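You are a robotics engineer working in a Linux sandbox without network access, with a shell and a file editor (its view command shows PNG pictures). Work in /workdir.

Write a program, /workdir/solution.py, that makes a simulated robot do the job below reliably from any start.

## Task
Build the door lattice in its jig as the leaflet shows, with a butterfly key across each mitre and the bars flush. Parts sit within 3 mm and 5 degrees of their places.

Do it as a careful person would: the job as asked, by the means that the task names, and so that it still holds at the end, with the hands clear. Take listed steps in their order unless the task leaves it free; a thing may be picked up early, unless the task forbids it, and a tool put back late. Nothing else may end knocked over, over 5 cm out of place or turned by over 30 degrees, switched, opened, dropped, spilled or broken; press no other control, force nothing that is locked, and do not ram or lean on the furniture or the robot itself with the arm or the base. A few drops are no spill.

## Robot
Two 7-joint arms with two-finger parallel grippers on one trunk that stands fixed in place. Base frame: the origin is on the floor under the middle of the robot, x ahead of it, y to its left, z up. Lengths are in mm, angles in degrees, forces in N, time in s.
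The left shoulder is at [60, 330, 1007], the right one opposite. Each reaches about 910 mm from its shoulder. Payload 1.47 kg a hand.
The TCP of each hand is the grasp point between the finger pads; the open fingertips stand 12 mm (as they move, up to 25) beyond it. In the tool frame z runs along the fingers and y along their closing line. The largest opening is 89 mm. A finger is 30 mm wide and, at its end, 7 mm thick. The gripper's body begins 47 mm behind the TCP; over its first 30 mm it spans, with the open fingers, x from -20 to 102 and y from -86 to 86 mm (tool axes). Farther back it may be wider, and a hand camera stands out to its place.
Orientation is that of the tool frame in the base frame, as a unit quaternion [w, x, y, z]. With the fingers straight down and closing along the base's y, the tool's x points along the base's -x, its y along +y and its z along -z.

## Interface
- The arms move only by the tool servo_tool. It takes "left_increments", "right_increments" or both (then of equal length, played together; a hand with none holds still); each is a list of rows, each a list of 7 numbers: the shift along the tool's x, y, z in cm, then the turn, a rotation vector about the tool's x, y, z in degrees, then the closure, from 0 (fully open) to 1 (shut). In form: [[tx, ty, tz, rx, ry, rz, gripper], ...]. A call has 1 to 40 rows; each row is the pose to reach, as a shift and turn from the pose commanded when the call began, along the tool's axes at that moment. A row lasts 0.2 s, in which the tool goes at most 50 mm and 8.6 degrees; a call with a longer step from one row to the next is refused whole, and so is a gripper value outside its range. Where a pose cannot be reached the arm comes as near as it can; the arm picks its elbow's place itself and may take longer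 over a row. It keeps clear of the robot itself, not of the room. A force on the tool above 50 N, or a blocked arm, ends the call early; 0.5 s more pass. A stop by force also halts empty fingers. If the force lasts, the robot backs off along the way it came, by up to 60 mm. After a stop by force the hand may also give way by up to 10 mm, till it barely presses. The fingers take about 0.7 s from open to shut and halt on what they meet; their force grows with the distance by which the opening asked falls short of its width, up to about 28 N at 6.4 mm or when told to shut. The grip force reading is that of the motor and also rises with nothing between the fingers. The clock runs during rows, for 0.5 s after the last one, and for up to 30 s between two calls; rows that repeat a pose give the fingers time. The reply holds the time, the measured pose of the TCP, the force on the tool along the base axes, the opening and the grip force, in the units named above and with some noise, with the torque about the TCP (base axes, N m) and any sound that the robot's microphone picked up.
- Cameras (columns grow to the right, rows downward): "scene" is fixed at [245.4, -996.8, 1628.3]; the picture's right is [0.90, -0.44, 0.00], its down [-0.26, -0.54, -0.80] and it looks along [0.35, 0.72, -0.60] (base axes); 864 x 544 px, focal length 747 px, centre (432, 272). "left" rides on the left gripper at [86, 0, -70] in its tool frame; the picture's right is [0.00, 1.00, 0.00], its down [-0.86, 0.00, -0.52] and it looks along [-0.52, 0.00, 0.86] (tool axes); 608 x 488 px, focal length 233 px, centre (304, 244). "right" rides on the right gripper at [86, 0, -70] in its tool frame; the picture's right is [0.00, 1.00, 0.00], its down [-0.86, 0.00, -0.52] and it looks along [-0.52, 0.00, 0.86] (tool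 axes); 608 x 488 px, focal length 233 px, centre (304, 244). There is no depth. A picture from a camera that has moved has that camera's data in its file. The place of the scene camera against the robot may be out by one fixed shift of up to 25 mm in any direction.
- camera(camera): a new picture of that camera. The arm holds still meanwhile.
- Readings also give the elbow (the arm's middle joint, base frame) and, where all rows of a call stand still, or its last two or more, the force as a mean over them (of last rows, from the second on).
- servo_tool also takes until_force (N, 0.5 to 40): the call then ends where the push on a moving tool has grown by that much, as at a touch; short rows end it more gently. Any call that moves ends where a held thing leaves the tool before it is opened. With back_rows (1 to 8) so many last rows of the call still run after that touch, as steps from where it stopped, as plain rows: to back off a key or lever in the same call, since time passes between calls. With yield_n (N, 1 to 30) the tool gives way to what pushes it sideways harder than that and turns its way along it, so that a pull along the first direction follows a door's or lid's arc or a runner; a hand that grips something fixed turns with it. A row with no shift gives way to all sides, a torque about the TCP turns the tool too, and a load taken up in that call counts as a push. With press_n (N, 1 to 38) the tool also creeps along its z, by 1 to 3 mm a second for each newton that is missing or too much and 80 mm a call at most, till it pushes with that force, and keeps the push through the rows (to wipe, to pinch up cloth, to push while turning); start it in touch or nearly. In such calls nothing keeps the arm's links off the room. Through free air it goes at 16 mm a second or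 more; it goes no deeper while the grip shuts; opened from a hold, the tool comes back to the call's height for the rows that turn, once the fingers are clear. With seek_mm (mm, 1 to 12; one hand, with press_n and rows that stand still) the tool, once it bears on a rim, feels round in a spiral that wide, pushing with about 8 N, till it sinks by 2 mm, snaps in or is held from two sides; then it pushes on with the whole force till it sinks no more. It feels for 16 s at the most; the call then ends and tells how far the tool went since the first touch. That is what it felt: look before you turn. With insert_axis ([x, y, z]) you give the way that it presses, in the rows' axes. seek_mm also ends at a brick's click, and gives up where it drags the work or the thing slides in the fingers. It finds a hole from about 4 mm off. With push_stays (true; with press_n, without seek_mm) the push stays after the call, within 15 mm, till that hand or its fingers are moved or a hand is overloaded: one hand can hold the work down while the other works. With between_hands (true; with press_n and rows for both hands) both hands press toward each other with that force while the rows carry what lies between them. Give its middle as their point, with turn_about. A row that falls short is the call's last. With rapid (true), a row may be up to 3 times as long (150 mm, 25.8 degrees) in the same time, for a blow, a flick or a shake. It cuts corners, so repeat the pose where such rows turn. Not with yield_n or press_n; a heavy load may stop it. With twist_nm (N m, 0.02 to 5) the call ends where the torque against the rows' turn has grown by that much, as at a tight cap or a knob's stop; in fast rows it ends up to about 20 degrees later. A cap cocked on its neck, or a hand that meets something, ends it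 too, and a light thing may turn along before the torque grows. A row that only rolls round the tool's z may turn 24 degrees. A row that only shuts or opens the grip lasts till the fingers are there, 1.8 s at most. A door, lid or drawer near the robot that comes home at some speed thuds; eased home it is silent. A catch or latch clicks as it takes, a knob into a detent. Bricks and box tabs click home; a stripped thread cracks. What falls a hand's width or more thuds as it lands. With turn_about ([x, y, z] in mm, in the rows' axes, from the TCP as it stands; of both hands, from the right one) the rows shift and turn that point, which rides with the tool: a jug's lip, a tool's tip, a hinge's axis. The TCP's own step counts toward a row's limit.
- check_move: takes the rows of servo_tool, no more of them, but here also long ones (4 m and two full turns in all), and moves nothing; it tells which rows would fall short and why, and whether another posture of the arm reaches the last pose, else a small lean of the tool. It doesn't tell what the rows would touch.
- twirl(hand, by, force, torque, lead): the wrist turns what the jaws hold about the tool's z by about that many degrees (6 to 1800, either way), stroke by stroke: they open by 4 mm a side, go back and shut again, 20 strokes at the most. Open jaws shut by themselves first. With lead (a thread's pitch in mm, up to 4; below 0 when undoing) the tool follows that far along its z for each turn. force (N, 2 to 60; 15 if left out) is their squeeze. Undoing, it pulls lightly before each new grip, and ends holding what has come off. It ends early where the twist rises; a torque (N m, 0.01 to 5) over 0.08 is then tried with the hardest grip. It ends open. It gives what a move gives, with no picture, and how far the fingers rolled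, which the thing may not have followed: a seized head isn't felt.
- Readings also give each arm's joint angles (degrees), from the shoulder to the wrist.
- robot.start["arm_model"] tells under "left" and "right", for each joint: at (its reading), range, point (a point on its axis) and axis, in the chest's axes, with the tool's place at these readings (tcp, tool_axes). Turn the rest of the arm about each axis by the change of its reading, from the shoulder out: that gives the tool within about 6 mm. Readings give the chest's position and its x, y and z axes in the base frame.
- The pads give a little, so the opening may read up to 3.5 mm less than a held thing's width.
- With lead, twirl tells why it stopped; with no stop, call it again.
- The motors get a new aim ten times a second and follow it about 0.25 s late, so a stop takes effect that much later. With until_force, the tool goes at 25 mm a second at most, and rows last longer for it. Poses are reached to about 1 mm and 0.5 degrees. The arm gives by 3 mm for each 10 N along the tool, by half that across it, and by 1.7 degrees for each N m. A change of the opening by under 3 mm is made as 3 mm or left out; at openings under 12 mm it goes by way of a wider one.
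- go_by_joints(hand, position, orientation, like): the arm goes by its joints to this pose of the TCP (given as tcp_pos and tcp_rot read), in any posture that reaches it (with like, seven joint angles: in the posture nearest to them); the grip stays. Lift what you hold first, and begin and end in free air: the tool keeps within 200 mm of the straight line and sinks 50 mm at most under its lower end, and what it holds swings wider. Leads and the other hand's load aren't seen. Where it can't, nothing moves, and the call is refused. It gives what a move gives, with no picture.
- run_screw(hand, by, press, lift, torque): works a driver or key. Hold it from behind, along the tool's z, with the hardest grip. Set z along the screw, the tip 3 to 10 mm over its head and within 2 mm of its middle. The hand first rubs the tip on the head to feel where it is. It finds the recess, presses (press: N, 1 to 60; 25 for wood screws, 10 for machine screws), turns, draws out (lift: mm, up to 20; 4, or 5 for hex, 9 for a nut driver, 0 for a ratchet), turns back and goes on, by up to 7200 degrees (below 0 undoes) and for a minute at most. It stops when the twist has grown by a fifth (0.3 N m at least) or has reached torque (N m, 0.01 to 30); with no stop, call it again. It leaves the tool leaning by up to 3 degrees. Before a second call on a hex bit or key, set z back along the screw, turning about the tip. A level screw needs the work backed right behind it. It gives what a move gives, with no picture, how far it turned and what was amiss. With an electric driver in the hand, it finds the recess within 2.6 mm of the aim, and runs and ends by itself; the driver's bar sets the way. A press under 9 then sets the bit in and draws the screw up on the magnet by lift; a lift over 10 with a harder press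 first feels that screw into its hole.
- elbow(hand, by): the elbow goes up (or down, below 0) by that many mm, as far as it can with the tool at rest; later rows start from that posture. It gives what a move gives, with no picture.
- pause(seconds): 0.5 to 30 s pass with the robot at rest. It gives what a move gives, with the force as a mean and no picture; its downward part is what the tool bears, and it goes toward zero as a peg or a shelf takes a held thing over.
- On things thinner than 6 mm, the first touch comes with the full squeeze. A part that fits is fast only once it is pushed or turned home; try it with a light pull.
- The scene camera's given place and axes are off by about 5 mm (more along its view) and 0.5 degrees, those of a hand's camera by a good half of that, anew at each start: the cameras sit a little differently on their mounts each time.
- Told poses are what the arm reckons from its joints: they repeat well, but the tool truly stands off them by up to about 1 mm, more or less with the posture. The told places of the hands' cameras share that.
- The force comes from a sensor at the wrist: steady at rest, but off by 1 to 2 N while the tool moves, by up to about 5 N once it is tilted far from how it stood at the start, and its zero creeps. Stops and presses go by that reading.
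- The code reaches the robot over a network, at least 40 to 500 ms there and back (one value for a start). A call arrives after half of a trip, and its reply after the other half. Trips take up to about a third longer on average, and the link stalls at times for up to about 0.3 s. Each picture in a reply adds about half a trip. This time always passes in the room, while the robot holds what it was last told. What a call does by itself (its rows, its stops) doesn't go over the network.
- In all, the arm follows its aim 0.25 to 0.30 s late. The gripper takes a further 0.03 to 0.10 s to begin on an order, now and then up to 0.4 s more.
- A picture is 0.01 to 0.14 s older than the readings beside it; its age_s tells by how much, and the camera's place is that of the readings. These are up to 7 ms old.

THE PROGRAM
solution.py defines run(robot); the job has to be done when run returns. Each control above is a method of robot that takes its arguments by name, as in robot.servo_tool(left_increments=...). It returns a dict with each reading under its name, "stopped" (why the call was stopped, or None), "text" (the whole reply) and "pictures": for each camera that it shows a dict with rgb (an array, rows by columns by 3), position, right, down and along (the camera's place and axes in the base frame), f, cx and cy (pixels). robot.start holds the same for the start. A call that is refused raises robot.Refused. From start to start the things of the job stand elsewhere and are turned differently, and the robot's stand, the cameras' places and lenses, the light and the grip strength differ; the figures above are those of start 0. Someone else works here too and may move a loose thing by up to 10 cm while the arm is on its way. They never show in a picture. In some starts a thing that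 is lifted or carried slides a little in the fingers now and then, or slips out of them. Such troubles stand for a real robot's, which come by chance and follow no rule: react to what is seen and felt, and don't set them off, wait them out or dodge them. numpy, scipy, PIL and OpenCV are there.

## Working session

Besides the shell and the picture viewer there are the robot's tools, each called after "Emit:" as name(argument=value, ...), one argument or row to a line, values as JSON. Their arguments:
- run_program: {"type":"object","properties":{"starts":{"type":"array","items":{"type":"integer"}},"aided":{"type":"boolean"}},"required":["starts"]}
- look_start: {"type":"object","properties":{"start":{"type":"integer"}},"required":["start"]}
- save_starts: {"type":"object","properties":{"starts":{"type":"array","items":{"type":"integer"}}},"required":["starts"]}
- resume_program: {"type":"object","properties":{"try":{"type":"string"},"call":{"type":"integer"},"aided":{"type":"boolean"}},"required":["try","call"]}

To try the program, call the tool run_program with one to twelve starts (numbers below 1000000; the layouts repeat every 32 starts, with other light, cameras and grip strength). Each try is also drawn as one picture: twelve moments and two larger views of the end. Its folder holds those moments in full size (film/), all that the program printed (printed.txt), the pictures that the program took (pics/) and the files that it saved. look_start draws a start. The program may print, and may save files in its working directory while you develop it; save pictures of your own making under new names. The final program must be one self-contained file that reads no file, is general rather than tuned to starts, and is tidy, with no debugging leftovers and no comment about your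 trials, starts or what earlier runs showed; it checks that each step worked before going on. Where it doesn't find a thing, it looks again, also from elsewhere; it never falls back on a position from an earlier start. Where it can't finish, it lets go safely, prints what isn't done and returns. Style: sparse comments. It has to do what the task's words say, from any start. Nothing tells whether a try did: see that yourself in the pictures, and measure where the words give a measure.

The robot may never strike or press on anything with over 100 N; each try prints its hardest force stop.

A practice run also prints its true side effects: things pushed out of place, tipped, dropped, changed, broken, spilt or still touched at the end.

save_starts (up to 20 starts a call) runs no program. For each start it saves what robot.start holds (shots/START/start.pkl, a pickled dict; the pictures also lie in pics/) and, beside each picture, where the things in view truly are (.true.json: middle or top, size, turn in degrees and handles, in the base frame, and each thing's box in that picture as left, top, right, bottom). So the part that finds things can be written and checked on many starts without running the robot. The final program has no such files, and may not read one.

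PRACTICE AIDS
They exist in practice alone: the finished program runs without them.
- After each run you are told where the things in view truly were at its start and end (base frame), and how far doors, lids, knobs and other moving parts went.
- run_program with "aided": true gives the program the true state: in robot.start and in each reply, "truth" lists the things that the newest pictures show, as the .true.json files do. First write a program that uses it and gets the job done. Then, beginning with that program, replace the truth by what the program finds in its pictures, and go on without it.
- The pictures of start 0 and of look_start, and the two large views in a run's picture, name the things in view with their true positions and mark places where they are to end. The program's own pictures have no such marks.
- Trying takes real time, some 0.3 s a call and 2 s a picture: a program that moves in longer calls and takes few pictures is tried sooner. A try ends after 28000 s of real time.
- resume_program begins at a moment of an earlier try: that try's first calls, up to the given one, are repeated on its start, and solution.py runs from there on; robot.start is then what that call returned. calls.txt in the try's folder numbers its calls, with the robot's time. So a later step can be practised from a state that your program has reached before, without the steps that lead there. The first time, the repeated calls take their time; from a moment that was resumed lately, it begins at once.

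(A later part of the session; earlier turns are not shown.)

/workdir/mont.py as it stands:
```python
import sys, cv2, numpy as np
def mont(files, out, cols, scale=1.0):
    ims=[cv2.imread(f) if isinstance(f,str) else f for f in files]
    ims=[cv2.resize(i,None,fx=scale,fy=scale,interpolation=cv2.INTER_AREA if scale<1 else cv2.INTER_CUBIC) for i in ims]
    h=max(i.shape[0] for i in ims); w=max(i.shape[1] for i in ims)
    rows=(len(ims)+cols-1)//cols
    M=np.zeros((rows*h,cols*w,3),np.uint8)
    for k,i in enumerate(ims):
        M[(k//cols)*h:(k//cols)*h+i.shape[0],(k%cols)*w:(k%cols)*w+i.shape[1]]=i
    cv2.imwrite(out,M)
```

Emit:
run_program(
  starts=[212,213,214,215,216,217,218,219,220,221,222,223],
)

```text
start 212: the program ran to its end; ended at 866 s after 522 calls; force stops 0; side effects: none; picture: runs/039_start212/film.png
truly, at the start (base frame, mm): 
truly, at the end (base frame, mm): mitred side middle [721.0, 189.0, 759.0], turned 180.0 degrees; butterfly key middle [831.0, 189.0, 770.0], turned -45.0 degrees; mitred side middle [612.0, 80.0, 759.0], turned -90.0 degrees; butterfly key middle [830.0, -29.0, 770.0], turned 45.0 degrees; mitred side middle [830.0, 80.0, 759.0], turned 90.0 degrees; butterfly key middle [612.0, -29.0, 770.0], turned -45.0 degrees; mitred side middle [721.0, -29.0, 759.0], turned 0.0 degrees; butterfly key middle [612.0, 189.0, 770.0], turned 45.0 degrees; lattice bar middle [747.0, 80.0, 761.0], turned -90.0 degrees; lattice bar middle [787.0, 80.0, 761.0], turned -90.0 degrees; lattice bar middle [655.0, 80.0, 761.0], turned 90.0 degrees; lattice bar middle [695.0, 80.0, 761.0], turned 90.0 degrees; lattice bar middle [721.0, 146.0, 761.0], turned 0.0 degrees; lattice bar middle [721.0, 106.0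, 761.0], turned 0.0 degrees; lattice bar middle [722.0, 14.0, 761.0], turned 0.0 degrees; lattice bar middle [721.0, 54.0, 761.0], turned 0.0 degrees
The lattice is built.

start 213: the program ran to its end; ended at 831 s after 560 calls; force stops 0; side effects: none; picture: runs/039_start213/film.png
truly, at the start (base frame, mm): 
truly, at the end (base frame, mm): mitred side middle [671.0, 89.0, 759.0], turned 180.0 degrees; butterfly key middle [780.0, -130.0, 770.0], turned 45.0 degrees; mitred side middle [671.0, -129.0, 759.0], turned 0.0 degrees; butterfly key middle [780.0, 89.0, 770.0], turned 135.0 degrees; mitred side middle [780.0, -21.0, 759.0], turned 90.0 degrees; butterfly key middle [562.0, -129.0, 770.0], turned 135.0 degrees; mitred side middle [562.0, -20.0, 759.0], turned -90.0 degrees; butterfly key middle [562.0, 89.0, 770.0], turned 45.0 degrees; lattice bar middle [606.0, -20.0, 761.0], turned 90.0 degrees; lattice bar middle [737.0, -20.0, 761.0], turned 90.0 degrees; lattice bar middle [646.0, -20.0, 761.0], turned 90.0 degrees; lattice bar middle [698.0, -20.0, 761.0], turned 90.0 degrees; lattice bar middle [671.0, 46.0, 761.0], turned 0.0 degrees; lattice bar middle [672.0, 6.0, 761.0], turned 0.0 degrees; lattice bar middle [672.0, -46.0, 761.0], turned 0.0 degrees; lattice bar middle [672.0, -86.0, 761.0], turned 0.0 degrees
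Trying again: the rail isn't where it was put.
The lattice is built.

start 214: the program ran to its end; ended at 761 s after 519 calls; force stops 0; side effects: none; picture: runs/039_start214/film.png
truly, at the start (base frame, mm): 
truly, at the end (base frame, mm): 
The lattice is built.

start 215: the program ran to its end; ended at 902 s after 510 calls; force stops 0; side effects: none; picture: runs/039_start215/film.png
truly, at the start (base frame, mm): 
truly, at the end (base frame, mm): mitred side middle [562.0, 80.0, 759.0], turned -90.0 degrees; butterfly key middle [562.0, -29.0, 770.0], turned -46.0 degrees; mitred side middle [671.0, 189.0, 759.0], turned 180.0 degrees; butterfly key middle [780.0, -29.0, 770.0], turned -135.0 degrees; mitred side middle [671.0, -29.0, 759.0], turned 0.0 degrees; butterfly key middle [562.0, 189.0, 770.0], turned 45.0 degrees; mitred side middle [780.0, 80.0, 759.0], turned 90.0 degrees; butterfly key middle [780.0, 189.0, 770.0], turned -45.0 degrees; lattice bar middle [697.0, 80.0, 761.0], turned -90.0 degrees; lattice bar middle [737.0, 80.0, 761.0], turned 90.0 degrees; lattice bar middle [605.0, 80.0, 761.0], turned 90.0 degrees; lattice bar middle [645.0, 80.0, 761.0], turned 90.0 degrees; lattice bar middle [671.0, 146.0, 761.0], turned 0.0 degrees; lattice bar middle [671.0, 14.0, 761.0], turned 0.0 degrees; lattice bar middle [671.0, 54.0, 761.0], turned 0.0 degrees; lattice bar middle [671.0, 106.0, 761.0], turned 0.0 degrees
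The lattice is built.

start 216: the program ran to its end; ended at 758 s after 525 calls; force stops 0; side effects: none; picture: runs/039_start216/film.png
truly, at the start (base frame, mm): 
truly, at the end (base frame, mm): 
The lattice is built.

start 217: the program ran to its end; ended at 879 s after 560 calls; force stops 0; side effects: none; picture: runs/039_start217/film.png
truly, at the start (base frame, mm): 
truly, at the end (base frame, mm): mitred side middle [730.0, 79.0, 759.0], turned 90.0 degrees; butterfly key middle [512.0, -29.0, 770.0], turned 136.0 degrees; mitred side middle [621.0, -29.0, 759.0], turned 0.0 degrees; butterfly key middle [730.0, 188.0, 770.0], turned -45.0 degrees; mitred side middle [512.0, 79.0, 759.0], turned -90.0 degrees; butterfly key middle [730.0, -30.0, 770.0], turned 45.0 degrees; mitred side middle [621.0, 189.0, 759.0], turned 180.0 degrees; butterfly key middle [512.0, 189.0, 770.0], turned 46.0 degrees; lattice bar middle [687.0, 79.0, 761.0], turned -90.0 degrees; lattice bar middle [555.0, 79.0, 761.0], turned 90.0 degrees; lattice bar middle [595.0, 79.0, 761.0], turned 90.0 degrees; lattice bar middle [647.0, 79.0, 761.0], turned 90.0 degrees; lattice bar middle [622.0, 13.0, 761.0], turned 0.0 degrees; lattice bar middle [622.0, 53.0, 761.0], turned 0.0 degrees; lattice bar middle [621.0, 105.0, 761.0], turned 0.0 degrees; lattice bar middle [621.0, 145.0, 761.0], turned 0.0 degrees
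Trying again: the upper bar slipped out of the fingers.
The lattice is built.

start 218: the program ran to its end; ended at 943 s after 552 calls; force stops 0; side effects: none; picture: runs/039_start218/film.png
truly, at the start (base frame, mm): 
truly, at the end (base frame, mm): mitred side middle [830.0, -20.0, 759.0], turned 90.0 degrees; butterfly key middle [612.0, 89.0, 770.0], turned 45.0 degrees; mitred side middle [612.0, -20.0, 759.0], turned -90.0 degrees; butterfly key middle [612.0, -129.0, 770.0], turned -45.0 degrees; mitred side middle [721.0, 89.0, 759.0], turned 180.0 degrees; butterfly key middle [830.0, -129.0, 770.0], turned -135.0 degrees; mitred side middle [721.0, -129.0, 759.0], turned 0.0 degrees; butterfly key middle [830.0, 89.0, 770.0], turned -45.0 degrees; lattice bar middle [656.0, -20.0, 761.0], turned -90.0 degrees; lattice bar middle [788.0, -20.0, 761.0], turned -90.0 degrees; lattice bar middle [696.0, -20.0, 761.0], turned 90.0 degrees; lattice bar middle [748.0, -20.0, 761.0], turned 90.0 degrees; lattice bar middle [721.0, 46.0, 761.0], turned 0.0 degrees; lattice bar middle [722.0, 6.0, 761.0], turned 0.0 degrees; lattice bar middle [722.0, -46.0, 761.0], turned 0.0 degrees; lattice bar middle [722.0, -86.0, 761.0], turned 0.0 degrees
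The lattice is built.

start 219: the program ran to its end; ended at 888 s after 592 calls; force stops 0; side effects: none; picture: runs/039_start219/film.png
truly, at the start (base frame, mm): 
truly, at the end (base frame, mm): mitred side middle [730.0, 30.0, 759.0], turned 90.0 degrees; butterfly key middle [730.0, 139.0, 770.0], turned 135.0 degrees; mitred side middle [512.0, 30.0, 759.0], turned -90.0 degrees; butterfly key middle [730.0, -79.0, 770.0], turned -135.0 degrees; mitred side middle [621.0, 139.0, 759.0], turned 180.0 degrees; butterfly key middle [512.0, 139.0, 770.0], turned 45.0 degrees; mitred side middle [621.0, -79.0, 759.0], turned 0.0 degrees; butterfly key middle [512.0, -79.0, 770.0], turned -45.0 degrees; lattice bar middle [647.0, 30.0, 761.0], turned 90.0 degrees; lattice bar middle [687.0, 30.0, 761.0], turned 90.0 degrees; lattice bar middle [555.0, 30.0, 761.0], turned -90.0 degrees; lattice bar middle [595.0, 30.0, 761.0], turned 90.0 degrees; lattice bar middle [621.0, 56.0, 761.0], turned 0.0 degrees; lattice bar middle [621.0, 96.0, 761.0], turned 0.0 degrees; lattice bar middle [621.0, 4.0, 761.0], turned 0.0 degrees; lattice bar middle [621.0, -36.0, 761.0], turned 0.0 degrees
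Trying again: the rail slipped out of the fingers.
Trying again: the upper bar slipped out of the fingers.
The lattice is built.

start 220: the program ran to its end; ended at 1057 s after 589 calls; force stops 0; side effects: none; picture: runs/039_start220/film.png
truly, at the start (base frame, mm): 
truly, at the end (base frame, mm): mitred side middle [721.0, -29.0, 759.0], turned 0.0 degrees; butterfly key middle [830.0, 189.0, 770.0], turned -46.0 degrees; mitred side middle [612.0, 79.0, 759.0], turned -90.0 degrees; butterfly key middle [830.0, -30.0, 770.0], turned 45.0 degrees; mitred side middle [830.0, 79.0, 759.0], turned 90.0 degrees; butterfly key middle [612.0, 189.0, 770.0], turned 45.0 degrees; mitred side middle [721.0, 189.0, 759.0], turned 180.0 degrees; butterfly key middle [612.0, -30.0, 770.0], turned 135.0 degrees; lattice bar middle [788.0, 80.0, 761.0], turned -90.0 degrees; lattice bar middle [696.0, 80.0, 761.0], turned 90.0 degrees; lattice bar middle [656.0, 80.0, 761.0], turned 90.0 degrees; lattice bar middle [748.0, 80.0, 761.0], turned -90.0 degrees; lattice bar middle [721.0, 146.0, 761.0], turned 0.0 degrees; lattice bar middle [722.0, 106.0, 761.0], turned 0.0 degrees; lattice bar middle [722.0, 13.0, 761.0], turned 0.0 degrees; lattice bar middle [722.0, 54.0, 761.0], turned 0.0 degrees
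Trying again: the arm fell short of a pose.
The lattice is built.

start 221: the program ran to its end; ended at 787 s after 571 calls; force stops 0; side effects: none; picture: runs/039_start221/film.png
truly, at the start (base frame, mm): 
truly, at the end (base frame, mm): mitred side middle [721.0, 239.0, 759.0], turned -180.0 degrees; butterfly key middle [612.0, 20.0, 770.0], turned -45.0 degrees; mitred side middle [721.0, 21.0, 759.0], turned 0.0 degrees; butterfly key middle [612.0, 238.0, 770.0], turned 45.0 degrees; mitred side middle [612.0, 129.0, 759.0], turned -90.0 degrees; butterfly key middle [830.0, 20.0, 770.0], turned 45.0 degrees; mitred side middle [830.0, 129.0, 759.0], turned 90.0 degrees; butterfly key middle [830.0, 238.0, 770.0], turned 135.0 degrees; lattice bar middle [695.0, 129.0, 761.0], turned -90.0 degrees; lattice bar middle [787.0, 129.0, 761.0], turned 90.0 degrees; lattice bar middle [655.0, 129.0, 761.0], turned 90.0 degrees; lattice bar middle [747.0, 129.0, 761.0], turned -90.0 degrees; lattice bar middle [721.0, 156.0, 761.0], turned 0.0 degrees; lattice bar middle [721.0, 103.0, 761.0], turned 0.0 degrees; lattice bar middle [720.0, 64.0, 761.0], turned 0.0 degrees; lattice bar middle [721.0, 196.0, 761.0], turned 180.0 degrees
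Trying again: the key slipped out of the fingers.
The lattice is built.

start 222: the program ran to its end; ended at 774 s after 533 calls; force stops 0; side effects: none; picture: runs/039_start222/film.png
truly, at the start (base frame, mm): 
truly, at the end (base frame, mm): 
The lattice is built.

start 223: the program ran to its end; ended at 865 s after 534 calls; force stops 0; side effects: none; picture: runs/039_start223/film.png
truly, at the start (base frame, mm): 
truly, at the end (base frame, mm): mitred side middle [730.0, 80.0, 759.0], turned 90.0 degrees; butterfly key middle [730.0, 189.0, 770.0], turned -45.0 degrees; mitred side middle [621.0, -29.0, 759.0], turned 0.0 degrees; butterfly key middle [512.0, 189.0, 770.0], turned 45.0 degrees; mitred side middle [621.0, 189.0, 759.0], turned 180.0 degrees; butterfly key middle [512.0, -30.0, 770.0], turned 135.0 degrees; mitred side middle [512.0, 80.0, 759.0], turned -90.0 degrees; butterfly key middle [730.0, -29.0, 770.0], turned 45.0 degrees; lattice bar middle [687.0, 80.0, 761.0], turned 90.0 degrees; lattice bar middle [555.0, 80.0, 761.0], turned 90.0 degrees; lattice bar middle [595.0, 80.0, 761.0], turned 90.0 degrees; lattice bar middle [621.0, 54.0, 761.0], turned 0.0 degrees; lattice bar middle [621.0, 106.0, 761.0], turned 0.0 degrees; lattice bar middle [621.0, 146.0, 761.0], turned 0.0 degrees; red door board middle [501.0, 720.0, 767.0], turned -90.0 degrees; red door board middle [545.0, 720.0, 767.0], turned -90.0 degrees
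Trying again: the rail slipped out of the fingers.
The lattice is built.
```

```bash
cd /workdir && python - <<'EOF'
import glob,cv2
from mont import mont
ims=[]
for s in (214,216,222,223):
    fs=sorted(glob.glob(f'runs/039_start{s}/pics/*.png'),key=lambda f:int(f.split('/')[-1].split('_')[0]))[-3:]
    for f in fs:
        im=cv2.imread(f)[20:370,90:520].copy(); cv2.putText(im,str(s),(5,20),0,0.7,(0,255,255),2); ims.append(im)
mont(ims,'tmp/a.png',3,1.15)
EOF
cmp solution.py runs/039_start223/solution.py && echo same; grep -n -i -E "dbg|pickle|open\(|truth" solution.py
```

```text
same
```

View /workdir/tmp/a.png

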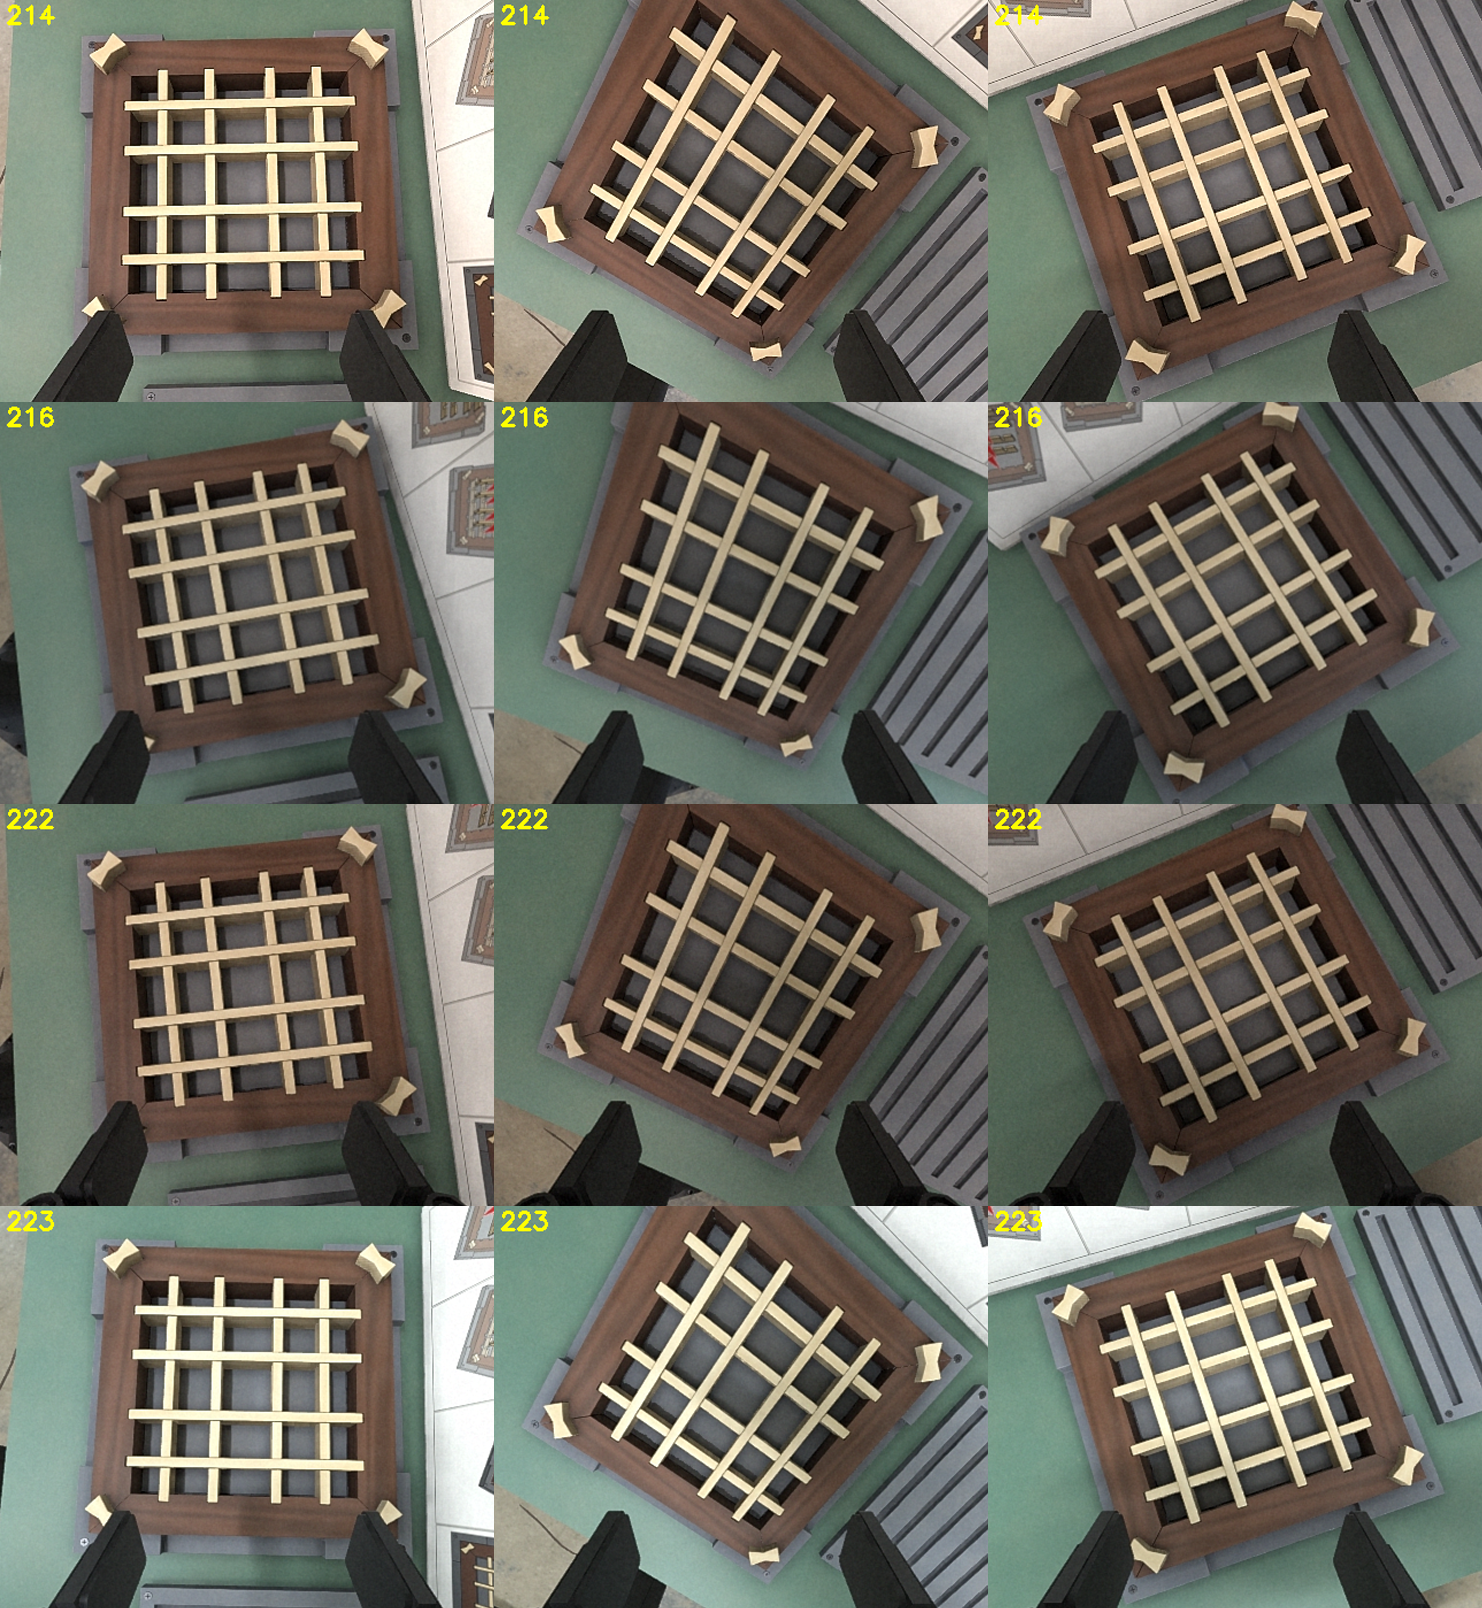

